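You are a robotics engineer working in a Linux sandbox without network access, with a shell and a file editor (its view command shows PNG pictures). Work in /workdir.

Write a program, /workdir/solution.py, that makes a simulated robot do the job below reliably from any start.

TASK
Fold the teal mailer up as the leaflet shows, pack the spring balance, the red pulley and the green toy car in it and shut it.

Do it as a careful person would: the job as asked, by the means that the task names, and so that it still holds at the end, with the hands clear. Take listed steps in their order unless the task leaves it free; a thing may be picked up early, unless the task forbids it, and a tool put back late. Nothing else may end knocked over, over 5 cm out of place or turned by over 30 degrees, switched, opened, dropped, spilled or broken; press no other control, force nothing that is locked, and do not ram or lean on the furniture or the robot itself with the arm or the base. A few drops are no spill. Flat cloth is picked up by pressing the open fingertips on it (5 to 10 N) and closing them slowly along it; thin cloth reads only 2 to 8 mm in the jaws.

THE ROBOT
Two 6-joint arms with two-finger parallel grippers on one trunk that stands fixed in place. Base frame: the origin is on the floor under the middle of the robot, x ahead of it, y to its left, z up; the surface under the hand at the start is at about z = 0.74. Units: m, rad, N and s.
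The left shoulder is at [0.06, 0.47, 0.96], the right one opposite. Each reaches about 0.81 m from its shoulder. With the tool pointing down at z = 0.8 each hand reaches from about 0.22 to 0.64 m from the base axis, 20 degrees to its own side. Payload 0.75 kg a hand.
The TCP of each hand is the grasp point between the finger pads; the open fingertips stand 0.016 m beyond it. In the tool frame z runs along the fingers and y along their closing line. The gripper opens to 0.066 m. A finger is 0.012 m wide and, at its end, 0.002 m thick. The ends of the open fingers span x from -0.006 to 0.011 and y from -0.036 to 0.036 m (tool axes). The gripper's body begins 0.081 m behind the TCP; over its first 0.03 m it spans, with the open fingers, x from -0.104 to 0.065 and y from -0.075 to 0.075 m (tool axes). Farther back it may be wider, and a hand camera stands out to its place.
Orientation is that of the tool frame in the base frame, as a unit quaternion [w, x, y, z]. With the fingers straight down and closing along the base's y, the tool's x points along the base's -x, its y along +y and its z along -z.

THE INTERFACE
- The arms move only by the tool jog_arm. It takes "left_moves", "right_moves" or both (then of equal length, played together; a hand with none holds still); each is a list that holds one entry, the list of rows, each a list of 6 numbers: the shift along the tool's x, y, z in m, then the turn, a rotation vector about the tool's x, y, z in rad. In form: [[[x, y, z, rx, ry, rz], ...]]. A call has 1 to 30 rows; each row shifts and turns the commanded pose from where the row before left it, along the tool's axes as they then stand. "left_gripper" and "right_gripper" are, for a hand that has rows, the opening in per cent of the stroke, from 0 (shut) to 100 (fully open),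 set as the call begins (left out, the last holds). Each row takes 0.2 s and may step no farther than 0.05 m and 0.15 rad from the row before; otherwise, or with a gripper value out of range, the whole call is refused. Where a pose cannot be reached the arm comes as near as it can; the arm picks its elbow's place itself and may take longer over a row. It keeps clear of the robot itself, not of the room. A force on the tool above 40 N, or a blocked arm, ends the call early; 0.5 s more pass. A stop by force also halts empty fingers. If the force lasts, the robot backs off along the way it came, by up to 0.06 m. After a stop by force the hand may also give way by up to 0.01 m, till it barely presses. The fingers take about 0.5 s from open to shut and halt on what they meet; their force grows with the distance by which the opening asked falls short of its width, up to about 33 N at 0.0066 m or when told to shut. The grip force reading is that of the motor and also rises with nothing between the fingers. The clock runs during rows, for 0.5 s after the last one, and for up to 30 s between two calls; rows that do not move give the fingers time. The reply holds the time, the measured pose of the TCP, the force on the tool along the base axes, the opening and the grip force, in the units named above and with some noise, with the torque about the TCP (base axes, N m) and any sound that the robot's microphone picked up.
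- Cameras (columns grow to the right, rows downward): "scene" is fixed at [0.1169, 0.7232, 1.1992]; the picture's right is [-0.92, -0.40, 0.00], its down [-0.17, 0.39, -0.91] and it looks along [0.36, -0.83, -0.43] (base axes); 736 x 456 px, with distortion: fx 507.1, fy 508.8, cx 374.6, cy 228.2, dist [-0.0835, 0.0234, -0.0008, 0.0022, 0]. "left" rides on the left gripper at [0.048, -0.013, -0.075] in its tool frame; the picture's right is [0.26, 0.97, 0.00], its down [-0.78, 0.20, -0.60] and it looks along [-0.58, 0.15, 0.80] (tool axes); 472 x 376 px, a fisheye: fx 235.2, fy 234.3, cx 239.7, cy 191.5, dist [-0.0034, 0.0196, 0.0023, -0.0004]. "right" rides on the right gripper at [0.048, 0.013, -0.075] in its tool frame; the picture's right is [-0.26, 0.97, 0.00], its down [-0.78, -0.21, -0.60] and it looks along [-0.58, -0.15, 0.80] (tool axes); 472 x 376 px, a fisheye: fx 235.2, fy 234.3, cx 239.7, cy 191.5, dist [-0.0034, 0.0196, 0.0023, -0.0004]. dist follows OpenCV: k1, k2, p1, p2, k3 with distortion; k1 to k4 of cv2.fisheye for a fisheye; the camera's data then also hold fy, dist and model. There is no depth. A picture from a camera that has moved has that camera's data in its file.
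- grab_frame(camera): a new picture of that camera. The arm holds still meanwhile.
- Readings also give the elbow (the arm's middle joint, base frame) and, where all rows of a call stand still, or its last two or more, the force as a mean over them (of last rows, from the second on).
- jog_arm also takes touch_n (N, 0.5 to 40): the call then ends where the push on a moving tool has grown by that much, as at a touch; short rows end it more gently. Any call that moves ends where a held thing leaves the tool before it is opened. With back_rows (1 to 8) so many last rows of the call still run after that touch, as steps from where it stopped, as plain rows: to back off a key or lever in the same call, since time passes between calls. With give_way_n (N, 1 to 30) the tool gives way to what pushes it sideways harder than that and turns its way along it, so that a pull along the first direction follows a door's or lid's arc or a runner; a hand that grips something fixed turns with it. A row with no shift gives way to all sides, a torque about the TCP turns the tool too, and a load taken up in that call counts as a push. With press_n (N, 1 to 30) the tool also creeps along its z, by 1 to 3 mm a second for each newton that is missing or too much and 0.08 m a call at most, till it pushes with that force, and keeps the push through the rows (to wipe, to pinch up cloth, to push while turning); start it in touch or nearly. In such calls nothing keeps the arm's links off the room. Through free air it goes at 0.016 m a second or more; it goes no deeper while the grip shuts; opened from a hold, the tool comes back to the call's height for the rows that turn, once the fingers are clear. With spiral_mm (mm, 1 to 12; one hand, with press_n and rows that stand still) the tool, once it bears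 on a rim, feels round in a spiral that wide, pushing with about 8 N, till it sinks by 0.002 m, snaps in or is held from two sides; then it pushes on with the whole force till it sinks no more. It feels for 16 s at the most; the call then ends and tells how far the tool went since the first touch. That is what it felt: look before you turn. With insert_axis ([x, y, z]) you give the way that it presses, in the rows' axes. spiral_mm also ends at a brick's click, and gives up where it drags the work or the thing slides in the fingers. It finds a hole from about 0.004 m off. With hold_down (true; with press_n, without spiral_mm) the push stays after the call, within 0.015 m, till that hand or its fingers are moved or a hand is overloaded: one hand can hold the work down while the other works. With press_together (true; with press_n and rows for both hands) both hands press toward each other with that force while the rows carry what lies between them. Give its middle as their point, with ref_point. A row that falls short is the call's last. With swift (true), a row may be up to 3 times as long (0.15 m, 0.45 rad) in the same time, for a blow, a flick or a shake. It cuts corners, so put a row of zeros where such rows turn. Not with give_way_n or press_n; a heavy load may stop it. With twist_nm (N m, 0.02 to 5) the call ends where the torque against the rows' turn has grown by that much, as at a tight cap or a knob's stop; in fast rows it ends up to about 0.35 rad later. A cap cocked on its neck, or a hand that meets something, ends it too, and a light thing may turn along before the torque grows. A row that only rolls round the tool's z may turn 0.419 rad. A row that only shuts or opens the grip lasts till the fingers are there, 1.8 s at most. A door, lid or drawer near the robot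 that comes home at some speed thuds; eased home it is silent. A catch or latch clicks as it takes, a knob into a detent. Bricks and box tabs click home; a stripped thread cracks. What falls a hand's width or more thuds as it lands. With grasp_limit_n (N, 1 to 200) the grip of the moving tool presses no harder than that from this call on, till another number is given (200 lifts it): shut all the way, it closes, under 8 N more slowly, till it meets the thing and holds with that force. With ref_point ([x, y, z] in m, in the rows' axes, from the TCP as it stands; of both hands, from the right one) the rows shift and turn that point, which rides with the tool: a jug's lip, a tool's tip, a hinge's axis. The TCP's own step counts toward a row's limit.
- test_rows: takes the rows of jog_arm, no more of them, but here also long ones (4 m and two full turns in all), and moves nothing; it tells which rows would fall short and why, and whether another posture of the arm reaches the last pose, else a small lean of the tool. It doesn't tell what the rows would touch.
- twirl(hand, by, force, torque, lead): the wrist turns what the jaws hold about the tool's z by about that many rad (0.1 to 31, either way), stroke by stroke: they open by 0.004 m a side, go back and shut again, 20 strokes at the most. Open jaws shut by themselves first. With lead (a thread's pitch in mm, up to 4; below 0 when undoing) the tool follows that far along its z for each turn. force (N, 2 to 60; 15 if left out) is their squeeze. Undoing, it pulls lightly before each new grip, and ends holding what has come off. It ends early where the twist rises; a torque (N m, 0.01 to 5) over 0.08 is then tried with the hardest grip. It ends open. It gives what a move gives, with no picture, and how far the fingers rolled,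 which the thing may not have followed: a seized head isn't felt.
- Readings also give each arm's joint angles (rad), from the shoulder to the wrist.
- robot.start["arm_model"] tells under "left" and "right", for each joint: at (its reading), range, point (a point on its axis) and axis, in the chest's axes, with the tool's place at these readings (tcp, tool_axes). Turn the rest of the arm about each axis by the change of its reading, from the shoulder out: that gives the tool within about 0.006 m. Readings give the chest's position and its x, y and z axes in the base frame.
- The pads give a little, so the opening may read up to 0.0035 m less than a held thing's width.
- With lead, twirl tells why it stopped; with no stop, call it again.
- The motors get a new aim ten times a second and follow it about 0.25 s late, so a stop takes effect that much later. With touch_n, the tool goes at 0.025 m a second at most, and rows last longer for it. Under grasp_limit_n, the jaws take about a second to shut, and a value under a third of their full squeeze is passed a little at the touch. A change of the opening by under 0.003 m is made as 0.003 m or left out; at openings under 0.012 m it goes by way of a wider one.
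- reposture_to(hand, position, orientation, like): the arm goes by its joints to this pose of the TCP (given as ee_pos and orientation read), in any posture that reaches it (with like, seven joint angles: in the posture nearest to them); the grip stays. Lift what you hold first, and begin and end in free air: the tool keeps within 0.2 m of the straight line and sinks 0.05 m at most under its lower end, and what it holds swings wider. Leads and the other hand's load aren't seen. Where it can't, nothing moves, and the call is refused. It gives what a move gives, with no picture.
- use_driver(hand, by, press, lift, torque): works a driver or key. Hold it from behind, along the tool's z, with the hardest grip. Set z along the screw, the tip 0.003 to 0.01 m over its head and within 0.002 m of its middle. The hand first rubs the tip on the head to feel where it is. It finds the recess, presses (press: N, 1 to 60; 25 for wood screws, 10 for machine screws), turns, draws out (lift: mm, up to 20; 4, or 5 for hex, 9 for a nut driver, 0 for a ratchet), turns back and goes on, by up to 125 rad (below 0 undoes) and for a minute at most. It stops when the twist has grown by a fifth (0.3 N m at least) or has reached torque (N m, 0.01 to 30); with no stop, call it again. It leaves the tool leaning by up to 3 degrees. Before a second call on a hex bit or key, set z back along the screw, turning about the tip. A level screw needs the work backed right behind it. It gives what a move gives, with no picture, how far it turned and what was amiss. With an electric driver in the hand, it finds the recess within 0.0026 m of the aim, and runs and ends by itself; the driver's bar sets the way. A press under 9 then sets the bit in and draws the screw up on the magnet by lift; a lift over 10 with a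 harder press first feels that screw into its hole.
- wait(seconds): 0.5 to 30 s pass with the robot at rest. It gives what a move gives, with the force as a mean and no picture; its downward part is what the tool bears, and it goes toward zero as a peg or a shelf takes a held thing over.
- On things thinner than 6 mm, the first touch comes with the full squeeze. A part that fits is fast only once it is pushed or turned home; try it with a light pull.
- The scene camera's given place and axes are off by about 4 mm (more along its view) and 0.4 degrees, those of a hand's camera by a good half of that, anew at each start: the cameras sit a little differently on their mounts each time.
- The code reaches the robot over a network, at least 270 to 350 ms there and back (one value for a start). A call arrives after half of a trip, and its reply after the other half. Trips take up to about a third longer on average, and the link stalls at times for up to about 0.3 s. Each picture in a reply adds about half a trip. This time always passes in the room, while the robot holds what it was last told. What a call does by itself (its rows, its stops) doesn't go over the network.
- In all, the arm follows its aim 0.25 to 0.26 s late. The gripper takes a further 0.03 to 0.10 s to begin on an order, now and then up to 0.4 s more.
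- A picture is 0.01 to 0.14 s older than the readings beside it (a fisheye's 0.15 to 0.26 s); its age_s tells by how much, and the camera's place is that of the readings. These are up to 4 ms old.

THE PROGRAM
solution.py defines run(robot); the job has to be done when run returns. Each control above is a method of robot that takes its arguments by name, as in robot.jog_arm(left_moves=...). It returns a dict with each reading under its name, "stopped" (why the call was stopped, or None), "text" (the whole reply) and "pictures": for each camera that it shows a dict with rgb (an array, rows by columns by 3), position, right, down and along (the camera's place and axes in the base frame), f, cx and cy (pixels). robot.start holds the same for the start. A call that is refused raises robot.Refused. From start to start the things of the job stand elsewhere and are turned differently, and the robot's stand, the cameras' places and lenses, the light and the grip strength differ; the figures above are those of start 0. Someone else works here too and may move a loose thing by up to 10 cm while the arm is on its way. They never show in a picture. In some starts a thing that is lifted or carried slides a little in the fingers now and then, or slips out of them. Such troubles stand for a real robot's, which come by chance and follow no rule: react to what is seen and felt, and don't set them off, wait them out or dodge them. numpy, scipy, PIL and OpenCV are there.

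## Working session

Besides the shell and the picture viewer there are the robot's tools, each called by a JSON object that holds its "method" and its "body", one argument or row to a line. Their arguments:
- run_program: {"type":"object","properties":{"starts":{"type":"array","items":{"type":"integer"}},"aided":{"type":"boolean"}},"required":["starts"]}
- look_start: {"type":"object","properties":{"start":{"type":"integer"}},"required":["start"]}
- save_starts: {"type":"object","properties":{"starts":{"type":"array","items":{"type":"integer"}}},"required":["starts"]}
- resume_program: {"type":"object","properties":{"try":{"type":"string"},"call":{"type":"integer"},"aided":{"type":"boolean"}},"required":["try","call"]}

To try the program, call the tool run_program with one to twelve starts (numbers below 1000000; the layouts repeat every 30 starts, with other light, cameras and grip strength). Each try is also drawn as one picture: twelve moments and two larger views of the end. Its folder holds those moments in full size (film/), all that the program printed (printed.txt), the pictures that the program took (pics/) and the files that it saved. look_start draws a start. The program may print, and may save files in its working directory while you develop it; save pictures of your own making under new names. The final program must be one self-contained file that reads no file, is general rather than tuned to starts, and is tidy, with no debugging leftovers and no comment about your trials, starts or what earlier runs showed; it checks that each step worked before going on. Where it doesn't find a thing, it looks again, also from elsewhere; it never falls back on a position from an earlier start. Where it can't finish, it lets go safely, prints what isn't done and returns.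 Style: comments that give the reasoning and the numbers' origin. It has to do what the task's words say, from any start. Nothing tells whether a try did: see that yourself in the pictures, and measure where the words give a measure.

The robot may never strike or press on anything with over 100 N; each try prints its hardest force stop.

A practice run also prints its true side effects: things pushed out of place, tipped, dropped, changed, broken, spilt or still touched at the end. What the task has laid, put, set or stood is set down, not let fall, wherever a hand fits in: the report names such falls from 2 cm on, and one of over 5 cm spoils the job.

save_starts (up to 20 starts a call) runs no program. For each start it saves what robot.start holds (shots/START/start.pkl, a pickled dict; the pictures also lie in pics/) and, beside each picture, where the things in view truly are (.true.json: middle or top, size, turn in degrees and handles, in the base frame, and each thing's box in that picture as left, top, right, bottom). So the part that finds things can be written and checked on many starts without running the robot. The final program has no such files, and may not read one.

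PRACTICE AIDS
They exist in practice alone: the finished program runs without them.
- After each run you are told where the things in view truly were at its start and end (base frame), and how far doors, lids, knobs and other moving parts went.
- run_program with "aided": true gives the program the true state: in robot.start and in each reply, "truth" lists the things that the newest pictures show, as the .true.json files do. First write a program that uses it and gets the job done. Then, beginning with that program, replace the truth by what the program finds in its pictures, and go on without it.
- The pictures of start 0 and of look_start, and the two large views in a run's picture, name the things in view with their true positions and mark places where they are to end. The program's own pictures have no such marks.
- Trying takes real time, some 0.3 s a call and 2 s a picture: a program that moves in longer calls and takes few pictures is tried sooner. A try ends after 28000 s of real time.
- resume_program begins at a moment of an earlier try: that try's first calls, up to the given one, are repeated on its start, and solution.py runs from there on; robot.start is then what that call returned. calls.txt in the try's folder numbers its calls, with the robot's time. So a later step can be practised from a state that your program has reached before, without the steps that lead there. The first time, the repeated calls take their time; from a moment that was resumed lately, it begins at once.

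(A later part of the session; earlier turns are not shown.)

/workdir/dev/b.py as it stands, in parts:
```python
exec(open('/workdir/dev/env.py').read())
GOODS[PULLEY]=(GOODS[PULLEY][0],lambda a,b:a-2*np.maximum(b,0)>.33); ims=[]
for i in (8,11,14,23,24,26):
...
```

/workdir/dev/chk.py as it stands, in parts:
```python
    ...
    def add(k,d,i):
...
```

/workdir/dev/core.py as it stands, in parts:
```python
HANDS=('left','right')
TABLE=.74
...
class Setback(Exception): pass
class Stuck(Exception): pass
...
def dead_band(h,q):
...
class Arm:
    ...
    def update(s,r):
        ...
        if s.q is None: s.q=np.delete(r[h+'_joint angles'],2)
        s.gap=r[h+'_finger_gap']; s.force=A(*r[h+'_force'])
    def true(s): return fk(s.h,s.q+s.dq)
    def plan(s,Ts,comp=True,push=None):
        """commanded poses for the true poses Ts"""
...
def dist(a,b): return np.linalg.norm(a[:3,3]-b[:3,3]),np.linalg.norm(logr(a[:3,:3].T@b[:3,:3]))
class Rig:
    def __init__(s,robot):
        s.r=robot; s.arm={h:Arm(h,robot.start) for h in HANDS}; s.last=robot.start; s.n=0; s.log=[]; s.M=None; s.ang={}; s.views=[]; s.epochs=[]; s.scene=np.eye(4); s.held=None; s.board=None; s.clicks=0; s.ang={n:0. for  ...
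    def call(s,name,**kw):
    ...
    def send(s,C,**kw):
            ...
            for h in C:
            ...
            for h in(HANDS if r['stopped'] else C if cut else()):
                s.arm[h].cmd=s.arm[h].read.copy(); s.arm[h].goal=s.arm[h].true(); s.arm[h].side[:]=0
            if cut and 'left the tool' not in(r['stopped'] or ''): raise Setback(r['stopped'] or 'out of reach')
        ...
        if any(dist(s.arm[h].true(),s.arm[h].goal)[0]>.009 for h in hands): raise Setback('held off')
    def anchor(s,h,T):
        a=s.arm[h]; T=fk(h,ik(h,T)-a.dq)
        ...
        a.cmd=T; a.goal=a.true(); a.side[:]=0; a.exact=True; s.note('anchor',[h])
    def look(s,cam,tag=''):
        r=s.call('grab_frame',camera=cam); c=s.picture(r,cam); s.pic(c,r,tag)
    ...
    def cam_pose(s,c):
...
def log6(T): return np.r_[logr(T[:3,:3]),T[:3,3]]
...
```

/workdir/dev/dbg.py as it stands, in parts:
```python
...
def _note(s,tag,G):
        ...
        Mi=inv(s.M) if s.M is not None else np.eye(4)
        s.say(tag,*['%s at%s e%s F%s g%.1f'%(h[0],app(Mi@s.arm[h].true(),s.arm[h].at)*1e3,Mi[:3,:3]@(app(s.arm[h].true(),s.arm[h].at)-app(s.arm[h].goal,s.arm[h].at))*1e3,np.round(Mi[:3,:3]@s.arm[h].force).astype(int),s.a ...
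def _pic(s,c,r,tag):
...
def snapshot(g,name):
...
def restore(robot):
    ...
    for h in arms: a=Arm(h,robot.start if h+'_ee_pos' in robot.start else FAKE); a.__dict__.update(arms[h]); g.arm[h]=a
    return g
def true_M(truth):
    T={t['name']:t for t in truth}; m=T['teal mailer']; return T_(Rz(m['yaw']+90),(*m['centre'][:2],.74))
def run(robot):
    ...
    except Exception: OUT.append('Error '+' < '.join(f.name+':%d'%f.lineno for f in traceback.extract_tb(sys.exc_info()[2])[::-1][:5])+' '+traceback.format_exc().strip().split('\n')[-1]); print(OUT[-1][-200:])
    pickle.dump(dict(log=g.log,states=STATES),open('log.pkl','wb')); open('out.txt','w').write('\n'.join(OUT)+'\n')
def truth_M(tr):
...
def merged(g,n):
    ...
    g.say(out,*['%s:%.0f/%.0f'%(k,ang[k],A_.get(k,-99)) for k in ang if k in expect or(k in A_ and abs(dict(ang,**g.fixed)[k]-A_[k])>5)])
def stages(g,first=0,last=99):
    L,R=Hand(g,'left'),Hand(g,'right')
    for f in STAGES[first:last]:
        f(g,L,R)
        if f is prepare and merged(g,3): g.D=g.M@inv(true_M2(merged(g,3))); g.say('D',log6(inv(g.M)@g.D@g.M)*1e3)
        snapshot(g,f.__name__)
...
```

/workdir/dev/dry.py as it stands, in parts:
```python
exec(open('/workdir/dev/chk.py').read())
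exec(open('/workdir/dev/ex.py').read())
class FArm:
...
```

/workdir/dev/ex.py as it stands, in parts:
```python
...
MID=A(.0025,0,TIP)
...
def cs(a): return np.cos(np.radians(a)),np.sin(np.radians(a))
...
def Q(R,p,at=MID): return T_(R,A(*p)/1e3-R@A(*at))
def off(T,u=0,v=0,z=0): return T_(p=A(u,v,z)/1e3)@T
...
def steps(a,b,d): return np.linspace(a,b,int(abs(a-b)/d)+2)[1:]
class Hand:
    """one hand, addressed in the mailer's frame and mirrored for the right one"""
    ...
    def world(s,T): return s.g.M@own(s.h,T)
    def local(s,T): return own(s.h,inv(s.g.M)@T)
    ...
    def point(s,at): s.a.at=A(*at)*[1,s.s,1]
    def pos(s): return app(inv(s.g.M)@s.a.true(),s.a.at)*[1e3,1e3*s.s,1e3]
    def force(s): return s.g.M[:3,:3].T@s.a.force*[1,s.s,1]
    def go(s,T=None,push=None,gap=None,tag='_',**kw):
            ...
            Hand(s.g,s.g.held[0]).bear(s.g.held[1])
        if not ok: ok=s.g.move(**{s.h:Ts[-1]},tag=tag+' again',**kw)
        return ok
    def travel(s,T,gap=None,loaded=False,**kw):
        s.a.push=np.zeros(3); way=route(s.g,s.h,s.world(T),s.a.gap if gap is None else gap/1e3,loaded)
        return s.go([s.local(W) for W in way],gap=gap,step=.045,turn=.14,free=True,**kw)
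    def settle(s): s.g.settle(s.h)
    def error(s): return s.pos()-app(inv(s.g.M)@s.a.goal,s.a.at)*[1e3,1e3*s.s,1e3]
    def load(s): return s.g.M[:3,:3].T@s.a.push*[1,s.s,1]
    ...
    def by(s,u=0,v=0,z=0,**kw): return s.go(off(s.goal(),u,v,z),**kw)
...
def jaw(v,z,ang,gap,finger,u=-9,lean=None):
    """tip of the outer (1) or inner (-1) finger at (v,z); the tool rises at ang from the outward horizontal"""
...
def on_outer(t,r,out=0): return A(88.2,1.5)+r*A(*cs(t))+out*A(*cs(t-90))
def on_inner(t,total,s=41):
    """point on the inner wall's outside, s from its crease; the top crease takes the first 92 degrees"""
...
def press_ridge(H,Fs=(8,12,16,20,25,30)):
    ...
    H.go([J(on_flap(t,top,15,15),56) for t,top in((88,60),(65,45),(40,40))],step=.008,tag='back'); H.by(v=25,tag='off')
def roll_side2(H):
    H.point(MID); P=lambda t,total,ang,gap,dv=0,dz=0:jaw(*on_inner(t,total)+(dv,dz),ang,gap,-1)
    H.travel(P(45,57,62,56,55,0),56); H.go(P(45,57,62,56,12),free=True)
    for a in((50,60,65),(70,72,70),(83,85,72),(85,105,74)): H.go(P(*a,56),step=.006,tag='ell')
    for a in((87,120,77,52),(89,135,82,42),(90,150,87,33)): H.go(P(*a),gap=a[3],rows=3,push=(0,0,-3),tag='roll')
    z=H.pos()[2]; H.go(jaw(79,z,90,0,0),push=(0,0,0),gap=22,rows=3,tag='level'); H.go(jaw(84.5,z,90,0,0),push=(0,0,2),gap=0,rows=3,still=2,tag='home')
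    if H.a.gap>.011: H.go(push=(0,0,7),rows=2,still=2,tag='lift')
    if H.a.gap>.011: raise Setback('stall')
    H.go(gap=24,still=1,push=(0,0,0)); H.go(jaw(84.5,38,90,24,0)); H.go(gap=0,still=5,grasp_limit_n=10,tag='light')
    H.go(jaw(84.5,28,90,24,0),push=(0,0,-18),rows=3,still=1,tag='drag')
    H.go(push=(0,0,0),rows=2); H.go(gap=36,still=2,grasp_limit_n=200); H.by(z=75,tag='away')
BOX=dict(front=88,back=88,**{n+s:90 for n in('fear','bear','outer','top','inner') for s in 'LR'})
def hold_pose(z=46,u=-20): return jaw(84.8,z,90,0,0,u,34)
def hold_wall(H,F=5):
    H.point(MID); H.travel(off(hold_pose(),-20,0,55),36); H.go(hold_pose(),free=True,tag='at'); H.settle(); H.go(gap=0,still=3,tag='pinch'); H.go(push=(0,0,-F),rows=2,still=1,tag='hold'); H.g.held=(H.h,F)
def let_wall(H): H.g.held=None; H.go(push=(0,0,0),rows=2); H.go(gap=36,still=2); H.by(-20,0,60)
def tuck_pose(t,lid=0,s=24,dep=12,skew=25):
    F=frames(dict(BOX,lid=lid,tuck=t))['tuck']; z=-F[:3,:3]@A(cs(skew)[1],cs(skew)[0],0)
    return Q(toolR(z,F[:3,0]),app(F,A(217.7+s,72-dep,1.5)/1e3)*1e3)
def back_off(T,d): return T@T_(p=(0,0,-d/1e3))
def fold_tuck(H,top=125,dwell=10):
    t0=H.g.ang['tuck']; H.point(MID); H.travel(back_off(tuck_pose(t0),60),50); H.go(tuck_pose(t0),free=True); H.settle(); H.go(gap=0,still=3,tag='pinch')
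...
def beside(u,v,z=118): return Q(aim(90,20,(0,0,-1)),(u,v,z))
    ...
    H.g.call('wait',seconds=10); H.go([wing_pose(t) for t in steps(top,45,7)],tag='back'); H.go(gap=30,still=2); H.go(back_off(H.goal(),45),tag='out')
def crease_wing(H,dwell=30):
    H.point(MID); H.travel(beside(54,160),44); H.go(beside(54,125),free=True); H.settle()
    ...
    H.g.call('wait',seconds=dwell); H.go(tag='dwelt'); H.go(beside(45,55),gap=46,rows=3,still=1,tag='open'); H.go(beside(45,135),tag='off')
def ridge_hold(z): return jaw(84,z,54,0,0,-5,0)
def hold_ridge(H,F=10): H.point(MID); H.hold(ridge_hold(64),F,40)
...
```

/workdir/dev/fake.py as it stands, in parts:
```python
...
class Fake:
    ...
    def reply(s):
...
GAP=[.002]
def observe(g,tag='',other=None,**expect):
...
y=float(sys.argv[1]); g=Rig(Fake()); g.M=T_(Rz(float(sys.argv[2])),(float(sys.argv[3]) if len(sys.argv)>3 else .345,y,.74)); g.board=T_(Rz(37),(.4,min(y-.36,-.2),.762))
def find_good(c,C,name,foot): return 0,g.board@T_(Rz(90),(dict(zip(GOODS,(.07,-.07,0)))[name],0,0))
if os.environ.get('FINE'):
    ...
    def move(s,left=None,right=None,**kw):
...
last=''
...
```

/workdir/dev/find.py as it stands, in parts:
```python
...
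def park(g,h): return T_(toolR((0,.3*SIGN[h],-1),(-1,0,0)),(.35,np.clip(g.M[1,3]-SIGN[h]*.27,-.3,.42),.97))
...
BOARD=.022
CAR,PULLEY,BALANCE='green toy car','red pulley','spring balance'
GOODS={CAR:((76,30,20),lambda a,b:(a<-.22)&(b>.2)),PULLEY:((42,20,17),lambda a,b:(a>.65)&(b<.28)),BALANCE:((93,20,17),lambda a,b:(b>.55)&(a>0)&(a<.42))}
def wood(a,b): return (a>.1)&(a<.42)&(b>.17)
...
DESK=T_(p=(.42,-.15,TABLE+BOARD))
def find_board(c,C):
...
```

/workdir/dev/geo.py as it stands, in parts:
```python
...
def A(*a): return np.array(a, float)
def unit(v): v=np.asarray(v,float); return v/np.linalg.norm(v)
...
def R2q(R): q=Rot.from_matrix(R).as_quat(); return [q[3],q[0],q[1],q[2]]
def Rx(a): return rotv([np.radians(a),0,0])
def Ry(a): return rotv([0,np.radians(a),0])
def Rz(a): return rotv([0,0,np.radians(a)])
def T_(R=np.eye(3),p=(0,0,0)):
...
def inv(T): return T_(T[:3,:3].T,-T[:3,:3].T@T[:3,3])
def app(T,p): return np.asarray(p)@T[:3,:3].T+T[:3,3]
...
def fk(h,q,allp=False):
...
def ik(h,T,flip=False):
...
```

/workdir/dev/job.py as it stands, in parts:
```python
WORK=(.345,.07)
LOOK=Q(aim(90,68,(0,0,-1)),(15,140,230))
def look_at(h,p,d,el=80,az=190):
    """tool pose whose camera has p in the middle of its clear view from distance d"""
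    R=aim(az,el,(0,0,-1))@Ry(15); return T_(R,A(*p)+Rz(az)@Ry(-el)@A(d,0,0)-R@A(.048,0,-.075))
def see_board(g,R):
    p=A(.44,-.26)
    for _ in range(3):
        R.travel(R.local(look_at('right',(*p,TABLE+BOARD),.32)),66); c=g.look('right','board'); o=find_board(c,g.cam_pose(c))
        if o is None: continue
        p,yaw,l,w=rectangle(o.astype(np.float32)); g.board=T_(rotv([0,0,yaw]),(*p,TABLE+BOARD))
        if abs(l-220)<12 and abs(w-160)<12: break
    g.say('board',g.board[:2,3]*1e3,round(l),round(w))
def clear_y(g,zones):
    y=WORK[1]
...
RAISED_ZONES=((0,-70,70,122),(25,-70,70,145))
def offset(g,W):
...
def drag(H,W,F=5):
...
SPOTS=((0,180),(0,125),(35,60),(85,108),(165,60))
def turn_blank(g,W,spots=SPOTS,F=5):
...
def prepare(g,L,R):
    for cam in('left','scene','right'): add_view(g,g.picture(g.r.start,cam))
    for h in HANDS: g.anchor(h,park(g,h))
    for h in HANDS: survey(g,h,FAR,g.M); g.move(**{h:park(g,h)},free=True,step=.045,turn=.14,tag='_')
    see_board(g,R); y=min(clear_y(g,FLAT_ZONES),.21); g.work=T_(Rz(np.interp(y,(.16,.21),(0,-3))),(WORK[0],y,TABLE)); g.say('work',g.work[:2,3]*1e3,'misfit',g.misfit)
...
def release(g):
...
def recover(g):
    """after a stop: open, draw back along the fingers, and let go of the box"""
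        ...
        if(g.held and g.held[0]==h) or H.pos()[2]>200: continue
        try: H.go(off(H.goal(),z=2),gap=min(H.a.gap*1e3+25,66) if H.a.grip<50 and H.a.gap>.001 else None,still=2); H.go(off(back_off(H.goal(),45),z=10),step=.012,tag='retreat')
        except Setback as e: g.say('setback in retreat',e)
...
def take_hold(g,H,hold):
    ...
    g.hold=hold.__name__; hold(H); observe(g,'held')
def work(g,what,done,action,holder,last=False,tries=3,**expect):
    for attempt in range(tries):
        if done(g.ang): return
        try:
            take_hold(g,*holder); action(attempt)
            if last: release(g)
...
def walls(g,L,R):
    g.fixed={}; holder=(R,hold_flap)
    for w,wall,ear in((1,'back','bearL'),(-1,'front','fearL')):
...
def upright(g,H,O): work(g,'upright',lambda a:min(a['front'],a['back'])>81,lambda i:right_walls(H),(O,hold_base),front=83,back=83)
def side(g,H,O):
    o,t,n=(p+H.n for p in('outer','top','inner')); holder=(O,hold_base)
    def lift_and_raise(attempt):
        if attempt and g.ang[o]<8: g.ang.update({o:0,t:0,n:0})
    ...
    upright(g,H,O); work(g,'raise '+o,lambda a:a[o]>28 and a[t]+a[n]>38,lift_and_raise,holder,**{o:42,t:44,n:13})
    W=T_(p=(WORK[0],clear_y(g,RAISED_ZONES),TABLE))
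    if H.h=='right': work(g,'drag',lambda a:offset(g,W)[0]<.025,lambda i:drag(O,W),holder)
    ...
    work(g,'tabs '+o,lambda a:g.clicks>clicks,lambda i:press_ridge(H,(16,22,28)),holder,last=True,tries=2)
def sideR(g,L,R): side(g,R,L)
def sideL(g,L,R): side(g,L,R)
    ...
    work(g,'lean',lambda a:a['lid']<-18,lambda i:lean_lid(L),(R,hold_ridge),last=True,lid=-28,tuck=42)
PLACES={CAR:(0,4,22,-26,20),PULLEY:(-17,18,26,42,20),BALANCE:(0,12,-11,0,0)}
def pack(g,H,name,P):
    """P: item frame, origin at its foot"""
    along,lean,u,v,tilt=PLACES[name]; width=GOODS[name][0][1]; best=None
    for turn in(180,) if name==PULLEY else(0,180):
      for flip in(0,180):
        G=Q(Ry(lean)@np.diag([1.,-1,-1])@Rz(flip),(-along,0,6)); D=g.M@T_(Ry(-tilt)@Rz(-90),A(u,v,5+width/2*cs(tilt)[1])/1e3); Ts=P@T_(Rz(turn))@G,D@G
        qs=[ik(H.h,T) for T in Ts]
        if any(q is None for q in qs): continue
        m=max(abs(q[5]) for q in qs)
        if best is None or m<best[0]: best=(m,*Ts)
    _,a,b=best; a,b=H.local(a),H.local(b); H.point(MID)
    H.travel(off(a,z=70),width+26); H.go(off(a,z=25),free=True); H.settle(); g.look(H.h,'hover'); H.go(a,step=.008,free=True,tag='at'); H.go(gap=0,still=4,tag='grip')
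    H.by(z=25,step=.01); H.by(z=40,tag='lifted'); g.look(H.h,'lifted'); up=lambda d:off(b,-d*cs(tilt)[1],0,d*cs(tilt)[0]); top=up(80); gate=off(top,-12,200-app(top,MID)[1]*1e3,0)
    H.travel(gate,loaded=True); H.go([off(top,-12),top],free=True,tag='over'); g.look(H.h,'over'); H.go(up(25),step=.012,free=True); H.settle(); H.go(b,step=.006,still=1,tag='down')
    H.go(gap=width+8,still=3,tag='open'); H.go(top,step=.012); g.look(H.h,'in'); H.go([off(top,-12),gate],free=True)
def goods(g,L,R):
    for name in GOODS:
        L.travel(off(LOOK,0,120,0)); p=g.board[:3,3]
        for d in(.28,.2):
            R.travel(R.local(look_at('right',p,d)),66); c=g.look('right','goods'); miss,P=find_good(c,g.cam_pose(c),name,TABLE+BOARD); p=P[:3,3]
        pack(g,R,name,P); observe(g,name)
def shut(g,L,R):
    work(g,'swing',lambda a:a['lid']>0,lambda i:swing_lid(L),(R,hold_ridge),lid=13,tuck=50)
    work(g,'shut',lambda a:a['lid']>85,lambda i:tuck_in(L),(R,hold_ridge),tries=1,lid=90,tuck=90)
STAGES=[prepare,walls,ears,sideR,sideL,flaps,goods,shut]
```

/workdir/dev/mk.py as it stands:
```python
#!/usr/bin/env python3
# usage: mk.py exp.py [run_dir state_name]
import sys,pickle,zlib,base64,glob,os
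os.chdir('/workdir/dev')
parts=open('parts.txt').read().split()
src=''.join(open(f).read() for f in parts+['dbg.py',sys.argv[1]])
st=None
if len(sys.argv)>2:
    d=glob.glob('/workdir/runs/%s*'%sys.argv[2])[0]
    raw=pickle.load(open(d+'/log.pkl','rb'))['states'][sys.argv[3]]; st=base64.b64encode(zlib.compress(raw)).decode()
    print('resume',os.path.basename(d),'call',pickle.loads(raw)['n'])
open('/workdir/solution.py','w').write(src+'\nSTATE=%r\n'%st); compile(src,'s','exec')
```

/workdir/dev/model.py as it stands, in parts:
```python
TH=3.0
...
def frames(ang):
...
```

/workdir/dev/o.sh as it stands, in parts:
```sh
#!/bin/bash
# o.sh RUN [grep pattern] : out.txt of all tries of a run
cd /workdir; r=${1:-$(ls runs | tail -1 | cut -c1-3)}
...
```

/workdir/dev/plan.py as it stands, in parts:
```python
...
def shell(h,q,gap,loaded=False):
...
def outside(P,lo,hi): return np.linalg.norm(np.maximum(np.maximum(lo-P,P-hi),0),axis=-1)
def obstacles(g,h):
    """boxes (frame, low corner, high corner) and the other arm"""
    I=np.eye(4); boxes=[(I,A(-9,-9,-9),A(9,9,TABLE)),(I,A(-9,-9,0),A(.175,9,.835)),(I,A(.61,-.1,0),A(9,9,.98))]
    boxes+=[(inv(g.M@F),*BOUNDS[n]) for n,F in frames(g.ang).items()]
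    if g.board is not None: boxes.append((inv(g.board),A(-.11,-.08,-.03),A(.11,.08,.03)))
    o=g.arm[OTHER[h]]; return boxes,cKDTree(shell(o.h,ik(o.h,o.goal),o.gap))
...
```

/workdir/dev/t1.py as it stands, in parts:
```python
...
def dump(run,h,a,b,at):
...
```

View /workdir/dev/z.png

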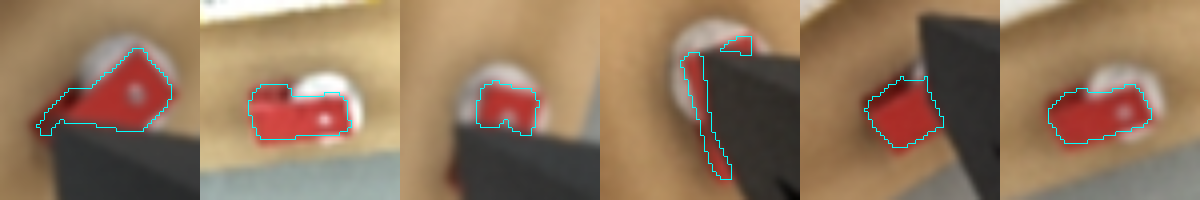

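```bash
cd /workdir && cp dev/ex.py dev/ex_v2.py && cp dev/job.py dev/job_v2.py && python3 - <<'E'
def sub(f,*pairs):
    s=open(f).read()
    for a,b in pairs:
        assert s.count(a)==1,(f,a,s.count(a)); s=s.replace(a,b)
    open(f,'w').write(s)
def between(f,a,b,new):
    s=open(f).read(); i=s.index(a); j=s.index(b,i) if b else len(s); open(f,'w').write(s[:i]+new+s[j:])
sub('dev/find.py',("lambda a,b:(a>.65)&(b<.28)","lambda a,b:a-2*np.maximum(b,0)>.33"))
sub('dev/core.py',
("s.arm[h].cmd=s.arm[h].read.copy(); s.arm[h].goal=s.arm[h].true(); s.arm[h].side[:]=0","s.arm[h].halted()"),
("    def true(s):","    def halted(s): s.cmd=fk(s.h,s.q-dead_band(s.h,s.q)[0]); s.goal=s.true(); s.side[:]=0; s.exact=False\n    def true(s):"),
("s.gap=r[h+'_finger_gap'];","s.gap=r[h+'_finger_gap']; s.joints=list(r[h+'_joint angles']);"),
)
between('dev/core.py','    def anchor','    def look','''    def anchor(s,h,C):
        a=s.arm[h]; s.call('reposture_to',hand=h,position=C[:3,3].tolist(),orientation=[float(v) for v in R2q(C[:3,:3])],like=a.joints)
        a.cmd=C; a.exact=True; s.note('anchor',[h])
''')
sub('dev/ex.py',
('''        if not ok: ok=s.g.move(**{s.h:Ts[-1]},tag=tag+' again',**kw)
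''','''        if not ok and s.g.carrying: raise Setback('dropped')
        if not ok: ok=s.g.move(**{s.h:Ts[int(np.argmin([dist(T,s.a.goal)[0] for T in Ts])):]},tag=tag+' again',**kw)
'''),
("        return s.go([s.local(W) for W in way],gap=gap,step=.045,turn=.14,free=True,**kw)\n","        s.go([s.local(W) for W in way],gap=gap,step=.045,turn=.14,free=True,**kw)\n        if not s.a.exact: s.g.anchor(s.h,s.a.cmd)\n"),
)
sub('dev/core.py',("s.clicks=0;","s.clicks=0; s.carrying=None; s.fixed={}; s.locked=set();"))
between('dev/ex.py','def roll_side2','BOX=dict','''def roll_side2(H):
    H.point(MID); P=lambda t,total,ang,gap,dv=0,dz=0:jaw(*on_inner(t,total)+(dv,dz),ang,gap,-1); ang=H.g.ang
    if ang['top'+H.n]+ang['inner'+H.n]<85:
        H.travel(P(45,57,62,56,55,0),56); H.go(P(45,57,62,56,12),free=True)
        for a in((50,60,65),(70,72,70),(83,85,72),(85,105,74)): H.go(P(*a,56),step=.006,tag='ell')
    else:
        J=lambda t,out=2:jaw(*on_outer(t,44,out),min(t-4,52),66,1); t0=min(ang['outer'+H.n],70)
        H.travel(off(J(t0-4,8),v=40),66); H.go(J(t0-4,8),free=True)
        for t in steps(t0,87,18): H.go(J(t),step=.006,tag='again')
        H.go(P(87,105,70,62,0,8),gap=62,step=.008,tag='over')
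    for a in((87,120,77,52),(89,135,82,42),(90,150,87,33)): H.go(P(*a),gap=a[3],rows=3,push=(0,0,-3),tag='roll')
    H.go(jaw(79,H.pos()[2],90,0,0),push=(0,0,0),gap=22,rows=3,tag='level'); clicks=H.g.clicks
    for grip,F in((10,24),(13,28),(7,20),(14,28)):
        H.go(jaw(84.5,28,90,0,0),push=(0,0,2),gap=0,rows=3,still=2,grasp_limit_n=200,tag='home')
        if H.a.gap>.011: H.go(push=(0,0,7),rows=2,still=2,tag='lift')
        if H.a.gap>.011: raise Setback('stall')
        H.go(push=(0,0,0),still=3,grasp_limit_n=grip,tag='light'); H.a.goal=H.a.true(); H.go(push=(0,0,-F),rows=4,still=1,tag='drag')
        H.a.goal=H.a.true(); H.go(push=(0,0,0),rows=2,tag='unload'); H.go(gap=22,still=1,grasp_limit_n=200)
        if H.g.clicks>clicks: break
    H.go(jaw(84.5,30,90,0,0),gap=36,still=1); H.by(z=80,tag='away')
''')
between('dev/ex.py','def crease_wing','def ridge_hold','''def crease_wing(H,dwell=30,r=35,gap=50):
    def pose(w): c,s=cs(w); return beside(52.5-r*s+2*c+gap/2,76.7+r*c+2*s)
    w0=H.g.ang['wing'+H.n]-12; H.point(MID); H.travel(off(pose(w0),v=50),gap); H.go(off(pose(w0),v=8),free=True); H.settle()
    for w in steps(w0+5,140,19): H.go([pose(w-9),pose(w)],push=-1.5*A(*cs(w),0),step=.006,tag='in')
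    H.go(beside(52,48),gap=30,push=(0,0,0),rows=3,tag='shut'); H.go(beside(52,48),gap=18,rows=3,still=2,tag='flat')
    if abs(H.error()[:2]).max()<10: H.g.call('wait',seconds=dwell); H.go(tag='dwelt')
    H.go(beside(45,55),gap=46,rows=3,still=1,tag='open'); H.go(beside(45,135),tag='off')
''')
sub('dev/plan.py',
("    boxes+=[(inv(g.M@F),*BOUNDS[n]) for n,F in frames(g.ang).items()]\n","    boxes+=card(g)\n"),
("def obstacles(g,h):","def card(g): return [(inv(g.M@F),*BOUNDS[n]) for n,F in frames(g.ang).items()]\ndef off_card(g,h,T,gap):\n    q=ik(h,T)\n    if q is None or q[2]<.3: return -1\n    P=shell(h,q,gap); return min(outside(app(F,P),lo,hi).min() for F,lo,hi in card(g)[1:])\ndef obstacles(g,h):"))
between('dev/job.py','def see_board','def clear_y','''def see_board(g,R):
    p=A(.44,-.26,TABLE+BOARD)
    for _ in range(3):
        R.travel(R.local(look_at('right',p,.32)),66); c=g.look('right','board'); found=find_board(c,g.cam_pose(c))
        if found is None: continue
        g.board,l,w=found; p=g.board[:3,3]
        if abs(l-220)<12 and abs(w-160)<12: break
    g.say('board',g.board[:2,3]*1e3,round(l),round(w))
''')
sub('dev/job.py',
("    for h in HANDS: g.anchor(h,park(g,h))\n","    for h,a in g.arm.items(): g.anchor(h,fk(h,ik(h,park(g,h))-a.dq)); a.goal=a.true()\n"),
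("if H.a.grip<50 and H.a.gap>.001 else None,still=2)","if H.a.grip<50 and H.a.gap>.001 and not g.carrying else None,still=2,grasp_limit_n=200)"),
("def work(g,what,done,action,holder,last=False,tries=3,**expect):\n    for attempt in range(tries):\n        if done(g.ang): return\n        try:\n            take_hold",
'''def straighten(H,W):
    g=H.g; H.go(push=(0,0,0),rows=2); T=inv(g.M)@H.a.goal
    H.go([H.local(between(g.M,W,t)@T) for t in steps(0,1,.2)],step=.008,turn=.05,still=2,tag='straighten'); g.M=W; release(g)
def recentre(g):
    for _ in range(3):
        d,a=offset(g,g.work); H=Hand(g,'left'); flat=max(g.ang['outerL'],g.ang['outerR'])<8
        if d<.025 and(a<8 or not(flat or g.locked)): return
        if g.locked:
            H=Hand(g,max(g.locked,key=lambda h:ik(h,Hand(g,h).world(hold_pose())) is not None)); take_hold(g,H,hold_wall); straighten(H,g.work)
        elif flat: release(g); turn_blank(g,g.work,SPOTS[:1])
        else: take_hold(g,H,hold_base); drag(H,g.work)
        observe(g,'recentred')
def work(g,what,done,action,holder,last=False,tries=3,**expect):
    for attempt in range(tries):
        if done(g.ang): return
        try:
            recentre(g); take_hold'''),
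("    g.fixed={}; holder=(R,hold_flap)","    holder=(R,hold_flap)"),
)
between('dev/job.py',"    W=T_(p=(WORK[0],clear_y(g,RAISED_ZONES)",'def sideR','''    g.work=T_(p=(WORK[0],clear_y(g,RAISED_ZONES),TABLE)); snapshot(g,'raised'+H.n); clicks=g.clicks
    def roll(attempt):
        upright(g,H,O); take_hold(g,*holder)
        if g.ang[o]<82: roll_side2(H)
        press_ridge(H,(10,16,22) if g.clicks>clicks or not attempt else(16,22,27))
    work(g,'roll '+o,lambda a:a[o]>82 and g.clicks>clicks,roll,holder,last=True,tries=4,other={o:52,t:48,n:60},**{o:90,t:90,n:90,'fear'+H.n:90,'bear'+H.n:90,'front':88,'back':88})
    g.fixed.update({p+H.n:90 for p in('outer','top','inner','fear','bear')}); g.ang.update(g.fixed); g.locked.add(H.h)
''')
sub('dev/job.py',("def side(g,H,O):\n","def side(g,H,O):\n    if H.h in g.locked: return\n"))
between('dev/job.py','PLACES=','def shut','''PLACES={CAR:(0,4,22,-26,20),PULLEY:(-17,18,26,42,20),BALANCE:(0,12,-11,0,0)}
def in_box(g,P): return (abs(app(inv(g.M),P[:3,3])[:2])<(.054,.088)).all()
def stowed(g,name,P):
    length=dict(zip(GOODS,(76,58,119)))[name]; c=app(inv(g.M)@P,A((1,1,0),(1,-1,0),(-1,-1,0),(-1,1,0))*(length/2e3,GOODS[name][0][1]/2e3,0))*1e3
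    return in_box(g,P) and c[:,0].min()>-44 and abs(c[:,1]).max()<76
def locate(g,c,name):
    C=g.cam_pose(c); P=find_good(c,C,name,DESK@T_(p=(0,.1,0)),.4)
    if P is None or(abs(app(inv(g.board),P[:3,3])[:2])<(.11,.08)).all(): return P
    return find_good(c,C,name,T_(p=(*P[:2,3],TABLE+TH/1e3*in_box(g,P))),.1)
def look_down(H,p,nearest):
    g=H.g; T=next((T for el in(80,68,55) for d in np.arange(nearest,.36,.04) for T in[look_at(H.h,p,d,el,200)] if off_card(g,H.h,T,.066)>.03),None)
    if T is not None: H.travel(H.local(T),66)
    return g.look(H.h,'goods')
def seek(H,name,first):
    g=H.g; box,board=g.M[:3,3],g.board[:3,3]
    for p in(first,board,(box+board)/2,box,board+(-.12,0,0),board+(0,-.15,0),board+(.12,0,0),box+(-.08,.15,0)):
        P=locate(g,look_down(H,p,.28),name)
        if P is not None: P=locate(g,look_down(H,P[:3,3],.2),name)
        if P is not None: log_good(g,name,P); return P
    raise Stuck('did not find the '+name)
def berth(g,name):
    _,_,u,v,tilt=PLACES[name]; return g.M@T_(Ry(-tilt)@Rz(-90),A(u,v,5+GOODS[name][0][1]/2*cs(tilt)[1])/1e3)
def choose_grasp(H,name,P,gap):
    along,lean=PLACES[name][:2]; g=H.g; options=[]
    for turn,flip,roll in itertools.product((180,) if name==PULLEY else(0,180),(0,180),(0,20,-20)):
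        G=Q(Ry(lean)@np.diag([1.,-1,-1])@Rz(flip),(-along,0,6)); A_=T_(Rz(turn)@Rx(roll))@G; qs=[ik(H.h,T) for T in(P@A_,berth(g,name)@G)]
        room=min(off_card(g,H.h,back_off(P@A_,d),gap/1e3) for d in(0,30,60))
        if room>.002 and qs[1] is not None: options.append((min(room,.008)*1e3-abs(roll)/8-max(abs(q[5]) for q in qs),A_,G))
    if not options: raise Setback('no grasp')
    return max(options,key=lambda o:o[0])[1:]
def gate(T): return [off(T,-12,200-app(T,MID)[1]*1e3),off(T,-12),T]
def over(T,d):
    z=T[:3,2]*(1,0,1); return off(T,*-d*unit(z))
def pick(H,name,P,sure):
    g=H.g; width=GOODS[name][0][1]; inside=in_box(g,P); gap=width+(10 if inside else 20); grasp,G=choose_grasp(H,name,P,gap); T=H.local(P@grasp); H.point(MID)
    way=gate(over(T,80)) if inside else[off(T,z=70)]; H.travel(way[0],gap); H.go(way+[over(T,25) if inside else off(T,z=25)],free=True); H.settle()
    c=g.look(H.h,'hover'); seen=find_good(c,g.cam_pose(c),name,P,.09); d=(1,1,1) if seen is None else(*(inv(P)@seen)[:2,3],np.arcsin((inv(P)@seen)[1,0]*np.sign((inv(P)@seen)[0,0])))
    g.say('hover',A(*d)*(1e3,1e3,57))
    if abs(d[0])<.012 and abs(d[1])<.007 and abs(d[2])<.17: T=H.local(shifted(P,(0,d[1],d[2]/2))@grasp)
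    elif not sure: H.go(way[::-1],free=True); raise Setback('it lies elsewhere now')
    H.go(T,step=.008,free=True,tag='at'); H.go(gap=0,still=4,tag='grip')
    if H.a.gap<.010: H.go(gap=gap,still=2); H.go(way[::-1]); raise Setback('missed')
    g.carrying=dict(name=name,G=G,back=H.a.goal,gap=H.a.gap); H.go(over(T,25) if inside else off(T,z=25),step=.01); H.go(way[::-1],tag='lifted')
def holding(H):
    if H.g.carrying and H.a.gap<.008: H.g.carrying=None
    return bool(H.g.carrying)
def set_down(H,T,above,gap):
    H.go(above(T,14),step=.012,free=True); limit=max(H.force()[2]+6,9)
    for d in(9,6,3,0):
        H.go(above(T,d))
        if H.force()[2]>limit: break
    H.g.note('down',[H.h]); H.g.carrying=None; H.go(gap=gap,still=3,tag='open'); H.go(above(T,80),step=.012)
def place(H,name):
    g=H.g; G=g.carrying['G']; T=H.local(berth(g,name)@G); way=gate(over(T,80))
    H.travel(way[0],loaded=True); H.go(way[1:],free=True,tag='over'); H.go(over(T,30),step=.012,free=True); H.settle()
    c=g.look(H.h,'over'); S=H.a.true()@inv(G); seen=find_good(c,g.cam_pose(c),name,S,.09)
    if not holding(H): raise Setback('dropped')
    slid=0 if seen is None else(inv(S)@seen)[0,3]; g.say('slid',round(slid*1e3,1))
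    if .007<abs(slid)<.03: T=H.local(berth(g,name)@T_(p=(-slid,0,0))@G)
    set_down(H,T,over,H.a.gap*1e3+10); H.go(way[::-1],free=True)
def pack(H,name,hint):
    g=H.g; P=None
    for attempt in range(8):
        try:
            if not holding(H):
                before,P=P,seek(H,name,hint); hint=P[:3,3]
                if stowed(g,name,P): return
                pick(H,name,P,before is not None and dist(before,P)[0]<.005)
            place(H,name); hint=berth(g,name)[:3,3]
        except Setback as e:
            g.say('setback',name,e)
            if g.carrying and not holding(H): hint=A(*H.a.true()[:2,3],TABLE)
            recover(g)
    raise Stuck('pack the '+name)
def goods(g,L,R):
    recentre(g); L.travel(off(LOOK,0,120,0))
    for name in GOODS: pack(R,name,g.board[:3,3])
    for _ in range(3):
        c=look_down(R,g.M[:3,3],.24); astray=[n for n in GOODS for P in[locate(g,c,n)] if P is None or not stowed(g,n,P)]
        if not astray: break
        for name in astray: pack(R,name,g.M[:3,3])
    observe(g,'packed')
''')
sub('dev/dbg.py',
("def stages(g,first=0,last=99):","""def log_good(g,name,P):
    t=[t for t in merged(g,1) if name in t['name']]; e=log6(inv(g.D@T_(Rz(t[0]['yaw']),t[0]['centre']))@P) if t else np.zeros(6)
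    g.say('GOOD',name,np.round(app(inv(g.M),P[:3,3])*1e3),'err',np.round(e[3:5]*1e3),round((np.degrees(e[2])+90)%180-90),t and t[0].get('tilt'))
def stages(g,first=0,last=99):"""),
("        f(g,L,R)\n","""        for attempt in range(3):
            try: f(g,L,R); break
            except Setback as e:
                g.say('setback in stage',e); recover(g)
                if f is not prepare: observe(g,'stage')
"""),
("    pickle.dump(dict(log","    snapshot(g,'end'); pickle.dump(dict(log"),
("    return g\ndef true_M(","    for k,v in dict(carrying=None,locked={h for h in HANDS if 'outer'+h[0].upper() in g.fixed}).items(): g.__dict__.setdefault(k,v)\n    return g\ndef true_M("),
("F%s g%.1f'%(h[0]","F%s g%.1f/%.0f'%(h[0]"),("s.arm[h].gap*1e3) for h in G]","s.arm[h].gap*1e3,s.last.get(h+'_grasp_force',0)) for h in G]"),
)
sub('dev/mk.py',("    raw=pickle.load(open(d+'/log.pkl','rb'))['states'][sys.argv[3]];","""    LG=pickle.load(open(d+'/log.pkl','rb'))
    if sys.argv[3]=='end' and 'end' not in LG['states']:
        s=pickle.loads(list(LG['states'].values())[-1]); note=[r for r in LG['log'] if 'arms' in r][-1]; s['n']=LG['log'][-1]['n']; s['held']=None; s['M']=note['M']
        for h,a in note['arms'].items(): s['arm'][h].update({k:a[k] for k in('q','cmd','goal','gap','side','edge')},grip=100)
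        LG['states']['end']=pickle.dumps(s)
    raw=LG['states'][sys.argv[3]];"""))
s=open('dev/fake.py').read()
s=s.replace("def find_good(c,C,name,foot): return 0,g.board@T_(Rz(90),(dict(zip(GOODS,(.07,-.07,0)))[name],0,0))","""g.work=g.M; g.D=np.eye(4); WHERE={n:g.board@T_(Rz(90),(x,0,0)) for n,x in zip(GOODS,(.07,-.07,0))}
def find_good(c,C,name,S,reach): return S if reach==.09 else WHERE[name]
def log_good(*a): pass
def place(H,name,f=place): f(H,name); WHERE[name]=g.M@T_(Rz(-90),A(*PLACES[name][2:4],3)/1e3)
def goods(*a,f=goods): GAP[0]=.02; f(*a); GAP[0]=.002
STAGES[6]=goods
Fake.reposture_to=lambda s,**k:s.reply()""")
open('dev/fake.py','w').write(s)
E
FINE=1 python3 dev/fake.py .07 0 2>&1 | cut -c1-170 | tail -30
```

```text
   y0.07 elbow 2.10..2.14 q3 0.3..0.4 q4 0.87..1.01 roll -2.3..-2.2
r pick<pack: 
   y0.07 elbow 2.14..2.14 q3 0.4..0.4 q4 0.80..0.87 roll -2.3..-2.3
r place<place: 
   y0.07 elbow 1.09..2.12 q3 -0.3..-0.2 q4 0.33..0.82 roll -0.5..-0.3
r place<place: 
   y0.07 elbow 1.06..1.09 q3 -0.3..-0.2 q4 0.74..0.82 roll -0.3..-0.3
r set_down<place: 
   y0.07 elbow 1.04..1.06 q3 -0.3..-0.3 q4 0.72..0.74 roll -0.3..-0.3
r place<place: 
   y0.07 elbow 1.09..2.12 q3 -0.3..-0.2 q4 0.33..0.82 roll -0.5..-0.3
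r pick<pack: 
   y0.07 elbow 1.94..1.97 q3 -0.3..-0.3 q4 0.80..0.93 roll 1.7..1.7
r pick<pack: 
   y0.07 elbow 1.97..1.98 q3 -0.3..-0.3 q4 0.73..0.80 roll 1.7..1.8
r place<place: 
   y0.07 elbow 0.85..1.88 q3 0.1..0.2 q4 0.78..1.20 roll -0.9..-0.5
r place<place: 
   y0.07 elbow 0.85..0.90 q3 0.1..0.1 q4 1.09..1.20 roll -0.5..-0.5
r set_down<place: 
   y0.07 elbow 0.90..0.91 q3 0.1..0.1 q4 1.06..1.09 roll -0.6..-0.5
r place<place: 
   y0.07 elbow 0.85..1.88 q3 0.1..0.2 q4 0.78..1.20 roll -0.9..-0.5
r hold<hold_ridge: 
   y0.07 elbow 1.74..1.77 q3 0.8..0.9 q4 0.52..0.57 roll 0.2..0.2
l swing_lid<<lambda>: rail/tuck 1@5
   y0.07 elbow 1.04..1.05 q3 0.4..0.4 q4 1.09..1.22 roll -1.1..-1.0
l tuck_in<<lambda>: tip-/tuck 0@5 fing-/tuck 4@5
   y0.07 elbow 1.40..1.44 q3 0.1..0.1 q4 1.08..1.19 roll -0.7..-0.7
545 1392.6000000000963 40.809253454208374
```

```bash
cd /workdir && sed -i 's/CAR:(0,4,22,-26,20),PULLEY:(-17,18,26,42,20)/CAR:(0,4,22,-25,20),PULLEY:(-17,18,26,40,20)/; s/abs(c\[:,1\]).max()<76/abs(c[:,1]).max()<77/' dev/job.py && FINE=1 python3 dev/fake.py .07 0 2>&1 | grep -v '^ *y0' | grep -v ': $' | cut -c1-150 | sort | uniq -c | sort -rn | head -30
cat > dev/e3.py <<'E'
VERB=True
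def main(g):
    g.ang.update(front=85,back=83,outerR=53,topR=58,innerR=52); observe(g,'resumed'); stages(g,3,99)
E
python3 dev/mk.py e3.py 060_start5 end; tail -3 runs/060_start5/calls.txt | cut -c1-100
```

```text
      1 r roll_side2<roll: tip+/innerR 5@5 fing+/innerR 8@5
      1 r raise_side2<lift_and_raise: tip-/innerR 7@4 tip-/table 3@5
      1 r hold_wall<take_hold: fing+/front 5@5
      1 r hold<hold_base: rail/lid 2@5 rail/tuck 6@1 rail/wingR 5@2 fing+/topR 7@5 fing+/innerR 7@5 fing-/front 3@5
      1 r hold<hold_base: fing-/front 7@5
      1 r crease_wing<<lambda>: tip+/wingR 6@5
      1 l tuck_in<<lambda>: tip-/tuck 0@5 fing-/tuck 4@5
      1 l swing_lid<<lambda>: rail/tuck 1@5
      1 l roll_side2<roll: tip-/innerL 5@5 fing-/innerL 8@5
      1 l raise_wall<act: tip-/table 4@5 fing-/table 8@5
      1 l raise_wall<act: tip+/table 4@5 fing+/table 8@5
      1 l raise_side2<lift_and_raise: tip+/innerL 7@4 tip+/table 3@5
      1 l hold_wall<take_hold: fing-/front 5@5
      1 l crease_wing<<lambda>: tip-/wingL 6@5
      1 545 1392.8000000000964 40.40633177757263
resume 060_start5 call 390
388 857.4 s grab_frame
389 857.9 s grab_frame
390 858.4 s grab_frame
```

{"method": "resume_program", "body": {
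  "try": "060_start5",
  "call": 390,
  "aided": true
}}

```text
start 5: the program ran to its end; ended at 1117 s after 139 calls; force stops 1, the hardest at 44 N; side effects: none; picture: runs/061_start5/film.png
truly, at the start (base frame, m): teal mailer middle [0.409, 0.173, 0.741], turned -78.0 degrees; spring balance middle [0.548, -0.241, 0.77], turned 135.0 degrees; teal mailer inside top [0.413, 0.174, 0.743], turned -78.0 degrees; red pulley middle [0.501, -0.292, 0.77], turned 135.0 degrees; green toy car middle [0.6, -0.193, 0.774], turned 135.0 degrees; teal mailer front wall middle [0.328, 0.156, 0.741], turned to 0.0 degrees (shut 90.0, open 0.0); teal mailer right front ear middle [0.352, 0.05, 0.741], turned to -0.0 degrees (shut 90.0, open 0.0); teal mailer left front ear middle [0.307, 0.262, 0.741], turned to -0.0 degrees (shut 90.0, open 0.0); teal mailer right outer wall middle [0.434, 0.057, 0.741], turned to -0.0 degrees (shut 90.0, open 0.0); teal mailer left outer wall middle [0.385, 0.288, 0.741], turned to -0.0 degrees (shut 90.0, open 0.0); teal mailer right wall top middle [0.441, 0.025, 0.741], turned to 0.0 degrees (shut 90.0, open 0.0); teal mailer back wall middle [0.491, 0.19, 0.741], turned to -0.0 degrees (shut 90.0, open 0.0); teal mailer right inner wall middle [0.448, -0.006, 0.741], turned to 0.0 degrees (shut 90.0, open 0.0); teal mailer left wall top middle [0.378, 0.32, 0.741], turned to 0.0 degrees (shut 90.0, open 0.0); teal mailer right back ear middle [0.512, 0.084, 0.741], turned to 0.0 degrees (shut 90.0, open 0.0); teal mailer left back ear middle [0.467, 0.296, 0.741], turned to 0.0 degrees (shut 90.0, open 0.0)
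truly, at the end (base frame, m): teal mailer middle [0.341, 0.048, 0.741], turned -93.0 degrees; spring balance middle [0.548, -0.241, 0.77], turned 135.0 degrees; teal mailer inside top [0.345, 0.048, 0.743], turned -93.0 degrees; red pulley middle [0.501, -0.292, 0.77], turned 135.0 degrees; green toy car middle [0.6, -0.193, 0.774], turned 135.0 degrees; teal mailer left lid wing middle [0.417, 0.142, 0.852], turned to 1.3 degrees (shut 90.0, open 0.0); teal mailer right lid wing middle [0.406, -0.054, 0.852], turned to 1.4 degrees (shut 90.0, open 0.0); teal mailer tuck flap middle [0.425, 0.043, 0.929], turned to -0.0 degrees (shut 90.0, open 0.0); teal mailer right inner wall middle [0.336, -0.049, 0.806], turned to 68.6 degrees (shut 90.0, open 0.0); teal mailer right wall top middle [0.334, -0.076, 0.792], turned to 37.8 degrees (shut 90.0, open 0.0); teal mailer lid middle [0.412, 0.044, 0.852], turned to -1.1 degrees (shut 90.0, open 0.0); teal mailer left back ear middle [0.38, 0.131, 0.773], turned to 89.8 degrees (shut 90.0, open 0.0); teal mailer left front ear middle [0.311, 0.136, 0.773], turned to 86.1 degrees (shut 90.0, open 0.0); teal mailer right back ear middle [0.371, -0.039, 0.773], turned to 89.0 degrees (shut 90.0, open 0.0); teal mailer right outer wall middle [0.335, -0.059, 0.765], turned to 52.3 degrees (shut 90.0, open 0.0); teal mailer right front ear middle [0.302, -0.038, 0.773], turned to 84.2 degrees (shut 90.0, open 0.0)
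truly, parts that move: teal mailer front wall turns from 90 (shut) to 0 (open) degrees: 0 at the start, -0.1 to 140.1 on the way, 81.9 at the end; teal mailer right front ear turns from 90 (shut) to 0 (open) degrees: -0 at the start, -7.6 to 141.8 on the way, 84.2 at the end; teal mailer left front ear turns from 90 (shut) to 0 (open) degrees: -0 at the start, -30.7 to 146 on the way, 86.1 at the end; teal mailer right outer wall turns from 90 (shut) to 0 (open) degrees: -0 at the start, -8 to 92.3 on the way, 52.3 at the end; teal mailer left outer wall turns from 90 (shut) to 0 (open) degrees: -0 at the start, -0.1 to 2.1 on the way, 0.5 at the end; teal mailer right wall top turns from 90 (shut) to 0 (open) degrees: 0 at the start, -12.1 to 87.8 on the way, 37.8 at the end; teal mailer back wall turns from 90 (shut) to 0 (open) degrees: -0 at the start, -0 to 89 on the way, 81.6 at the end; teal mailer right inner wall turns from 90 (shut) to 0 (open) degrees: 0 at the start, 0 to 126.8 on the way, 68.6 at the end
Error work:878 < side:905 < sideR:907 < stages:1065 < main:1081 <run_path>.Stuck: roll outerR
```

```bash
cd /workdir && W=200 dev/o.sh 061 | sed 's/B:[0-9]* //; s/b[LR]:[0-9]* //g; s/f[LR]:[0-9]* //g;s/M\[[^]]*\] //' | grep -v -E ' (bear|b|touch|anchor) ' | head -44 | cut -c1-130
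```

```text
runs/061_start5
393 OBS resumed 863/1382 moved 1 -6 -0.4 ERR 1.2 -4.9 -0.1 tR:59/47 iR:52/64
393 == state raisedR
393 tight route left 16 19
403 OBS held 715/756 moved 1 1 0.3 tR:59/47 iR:53/64
406 again r at[-9.3 -81.1 60. ] e[-0.3 -1.5 -2.3] F[1 0 -4] g65.7/0 F:84 iR:64 oR:64 tR:47
407 again r at[-7.3 -68.5 62.6] e[1.7 -2. -3.1] F[-2 -4 2] g65.7/1 F:83 iR:64 oR:81 tR:47
408 over r at[-9.8 -72.6 49.4] e[-0.8 0.6 -1.6] F[-3 -4 1] g61.9/1 F:83 iR:64 oR:70 tR:47
409 roll r at[-8.6 -68.1 44. ] e[0.4 4.5 6.5] F[-3 -5 13] g54.0/13 F:83 iR:107 oR:78 tR:7
410 roll r at[-8.6 -64.7 42.8] e[0.4 8. 12.7] F[-4 -6 18] g52.8/29 F:83 iR:119 oR:84 tR:-6
411 roll r at[-8.4 -62.5 41.4] e[0.6 13.6 16.6] F[-2 -1 17] g52.4/29 F:83 iR:119 oR:87 tR:-6
412 level r at[-17. -69.4 43.9] e[-8. 9.6 2.5] F[1 5 -10] g52.1/27 F:83 iR:123 oR:85 tR:-9
413 home r at[-16.4 -69.8 42.6] e[-7.4 14.7 14.6] F[-2 4 16] g51.7/31 F:83 iR:126 oR:85 tR:-12
414 lift r at[-13.9 -69.8 42.4] e[-4.9 14.7 14.4] F[0 7 -6] g51.3/31 F:83 iR:127 oR:85 tR:-12
414 setback roll oR stall
416 retreat r at[-32.3 -71.3 95. ] e[-1.6 0.4 -1.1] F[2 5 -3] g66.1/0 F:82 iR:74 oR:52 tR:8
425 OBS roll oR 1245/1381 moved -5 -5 -1.1 F:83/-99 B:82/-99 fR:85/84 bR:91/89 oR:48/52 tR:52/8 iR:66/74
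437 OBS held 699/777 moved 1 -0 -0.1 iR:65/74
440 again r at[-7.5 -85.6 57.2] e[1.5 -0.4 -2.1] F[1 0 -2] g66.1/0 F:82 iR:81 oR:64 tR:20
441 again r at[-7. -78.7 60.9] e[2. -2.5 -2.7] F[-3 -3 2] g66.1/0 F:82 iR:74 oR:68 tR:15
442 again r at[-7. -69.4 62.8] e[2. -2.9 -2.9] F[-2 -6 1] g66.1/0 F:82 iR:74 oR:80 tR:15
443 over r at[-8.5 -74.1 48.6] e[0.5 -0.8 -2.4] F[-2 -5 2] g61.9/0 F:82 iR:75 oR:68 tR:15
444 roll r at[-6.6 -76. 35. ] e[2.4 -3.4 -2.5] F[-3 -6 5] g54.0/13 F:82 iR:104 oR:67 tR:4
445 roll r at[-5.6 -75.2 30.1] e[3.4 -2.5 -0. ] F[-4 -8 9] g52.4/29 F:82 iR:111 oR:70 tR:3
446 roll r at[-5.6 -73.4 29. ] e[3.4 2.7 4.3] F[-3 -4 11] g52.4/28 F:82 iR:111 oR:74 tR:3
447 level r at[-8.3 -74.1 28.4] e[0.7 4.9 -0.6] F[0 1 1] g52.4/28 F:82 iR:111 oR:76 tR:3
448 home r at[-11.2 -77.2 28. ] e[-2.2 7.3 -0. ] F[5 14 -2] g52.4/28 F:81 iR:111 oR:75 tR:4
449 lift r at[-10.8 -77.7 29. ] e[-1.8 6.8 1. ] F[1 8 -6] g52.4/28 F:81 iR:111 oR:75 tR:4
449 setback roll oR stall
451 retreat r at[-28.8 -78.5 80.7] e[-1.7 -0.2 -2.3] F[2 5 -3] g66.1/0 F:81 iR:74 oR:52 tR:8
460 OBS roll oR 1223/1360 moved -4 -5 -0.7 F:82/-99 B:82/-99 fR:84/84 bR:91/89 oR:50/52 tR:37/8 iR:78/74
472 OBS held 689/759 moved 2 -2 -0.1
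475 again r at[-8.8 -84.3 58.7] e[0.2 0.2 -1.1] F[0 1 -4] g66.1/0 F:81 iR:76 oR:60 tR:15
476 again r at[-6.6 -77. 62.4] e[2.4 -1.2 -1.3] F[-3 -3 2] g66.1/0 F:81 iR:74 oR:71 tR:15
477 again r at[-6.1 -69.4 63.7] e[2.9 -2.9 -1.9] F[-4 -5 1] g66.1/0 F:81 iR:74 oR:81 tR:15
478 over r at[-9.1 -74.2 49.5] e[-0.1 -1. -1.5] F[-2 -4 1] g61.9/0 F:81 iR:75 oR:68 tR:15
479 roll r at[-7.7 -76.2 35.3] e[1.3 -3.6 -2.3] F[-4 -7 5] g54.0/15 F:81 iR:105 oR:67 tR:4
480 roll r at[-6.4 -75.6 30.5] e[2.6 -2.9 0.3] F[-4 -8 9] g52.4/29 F:81 iR:111 oR:70 tR:2
481 roll r at[-6.4 -73.5 29.3] e[2.6 2.6 4.6] F[-1 -4 11] g52.4/28 F:81 iR:112 oR:74 tR:3
482 level r at[-9. -73.8 28.6] e[0. 5.2 -0.7] F[1 1 -1] g52.4/28 F:82 iR:111 oR:76 tR:3
483 home r at[-11.6 -78.1 28.5] e[-2.6 6.4 0.5] F[4 13 -2] g52.4/28 F:82 iR:111 oR:75 tR:4
484 lift r at[-10.8 -78.3 30.8] e[-1.8 6.2 2.8] F[0 5 -7] g52.4/29 y-3.0 t1 F:82 iR:111 oR:75 tR:4
484 setback roll oR stall
486 retreat r at[-27.5 -80.1 82.2] e[-0.5 -1.2 -2.5] F[2 3 -2] g66.1/0 F:82 iR:74 oR:52 tR:7
```

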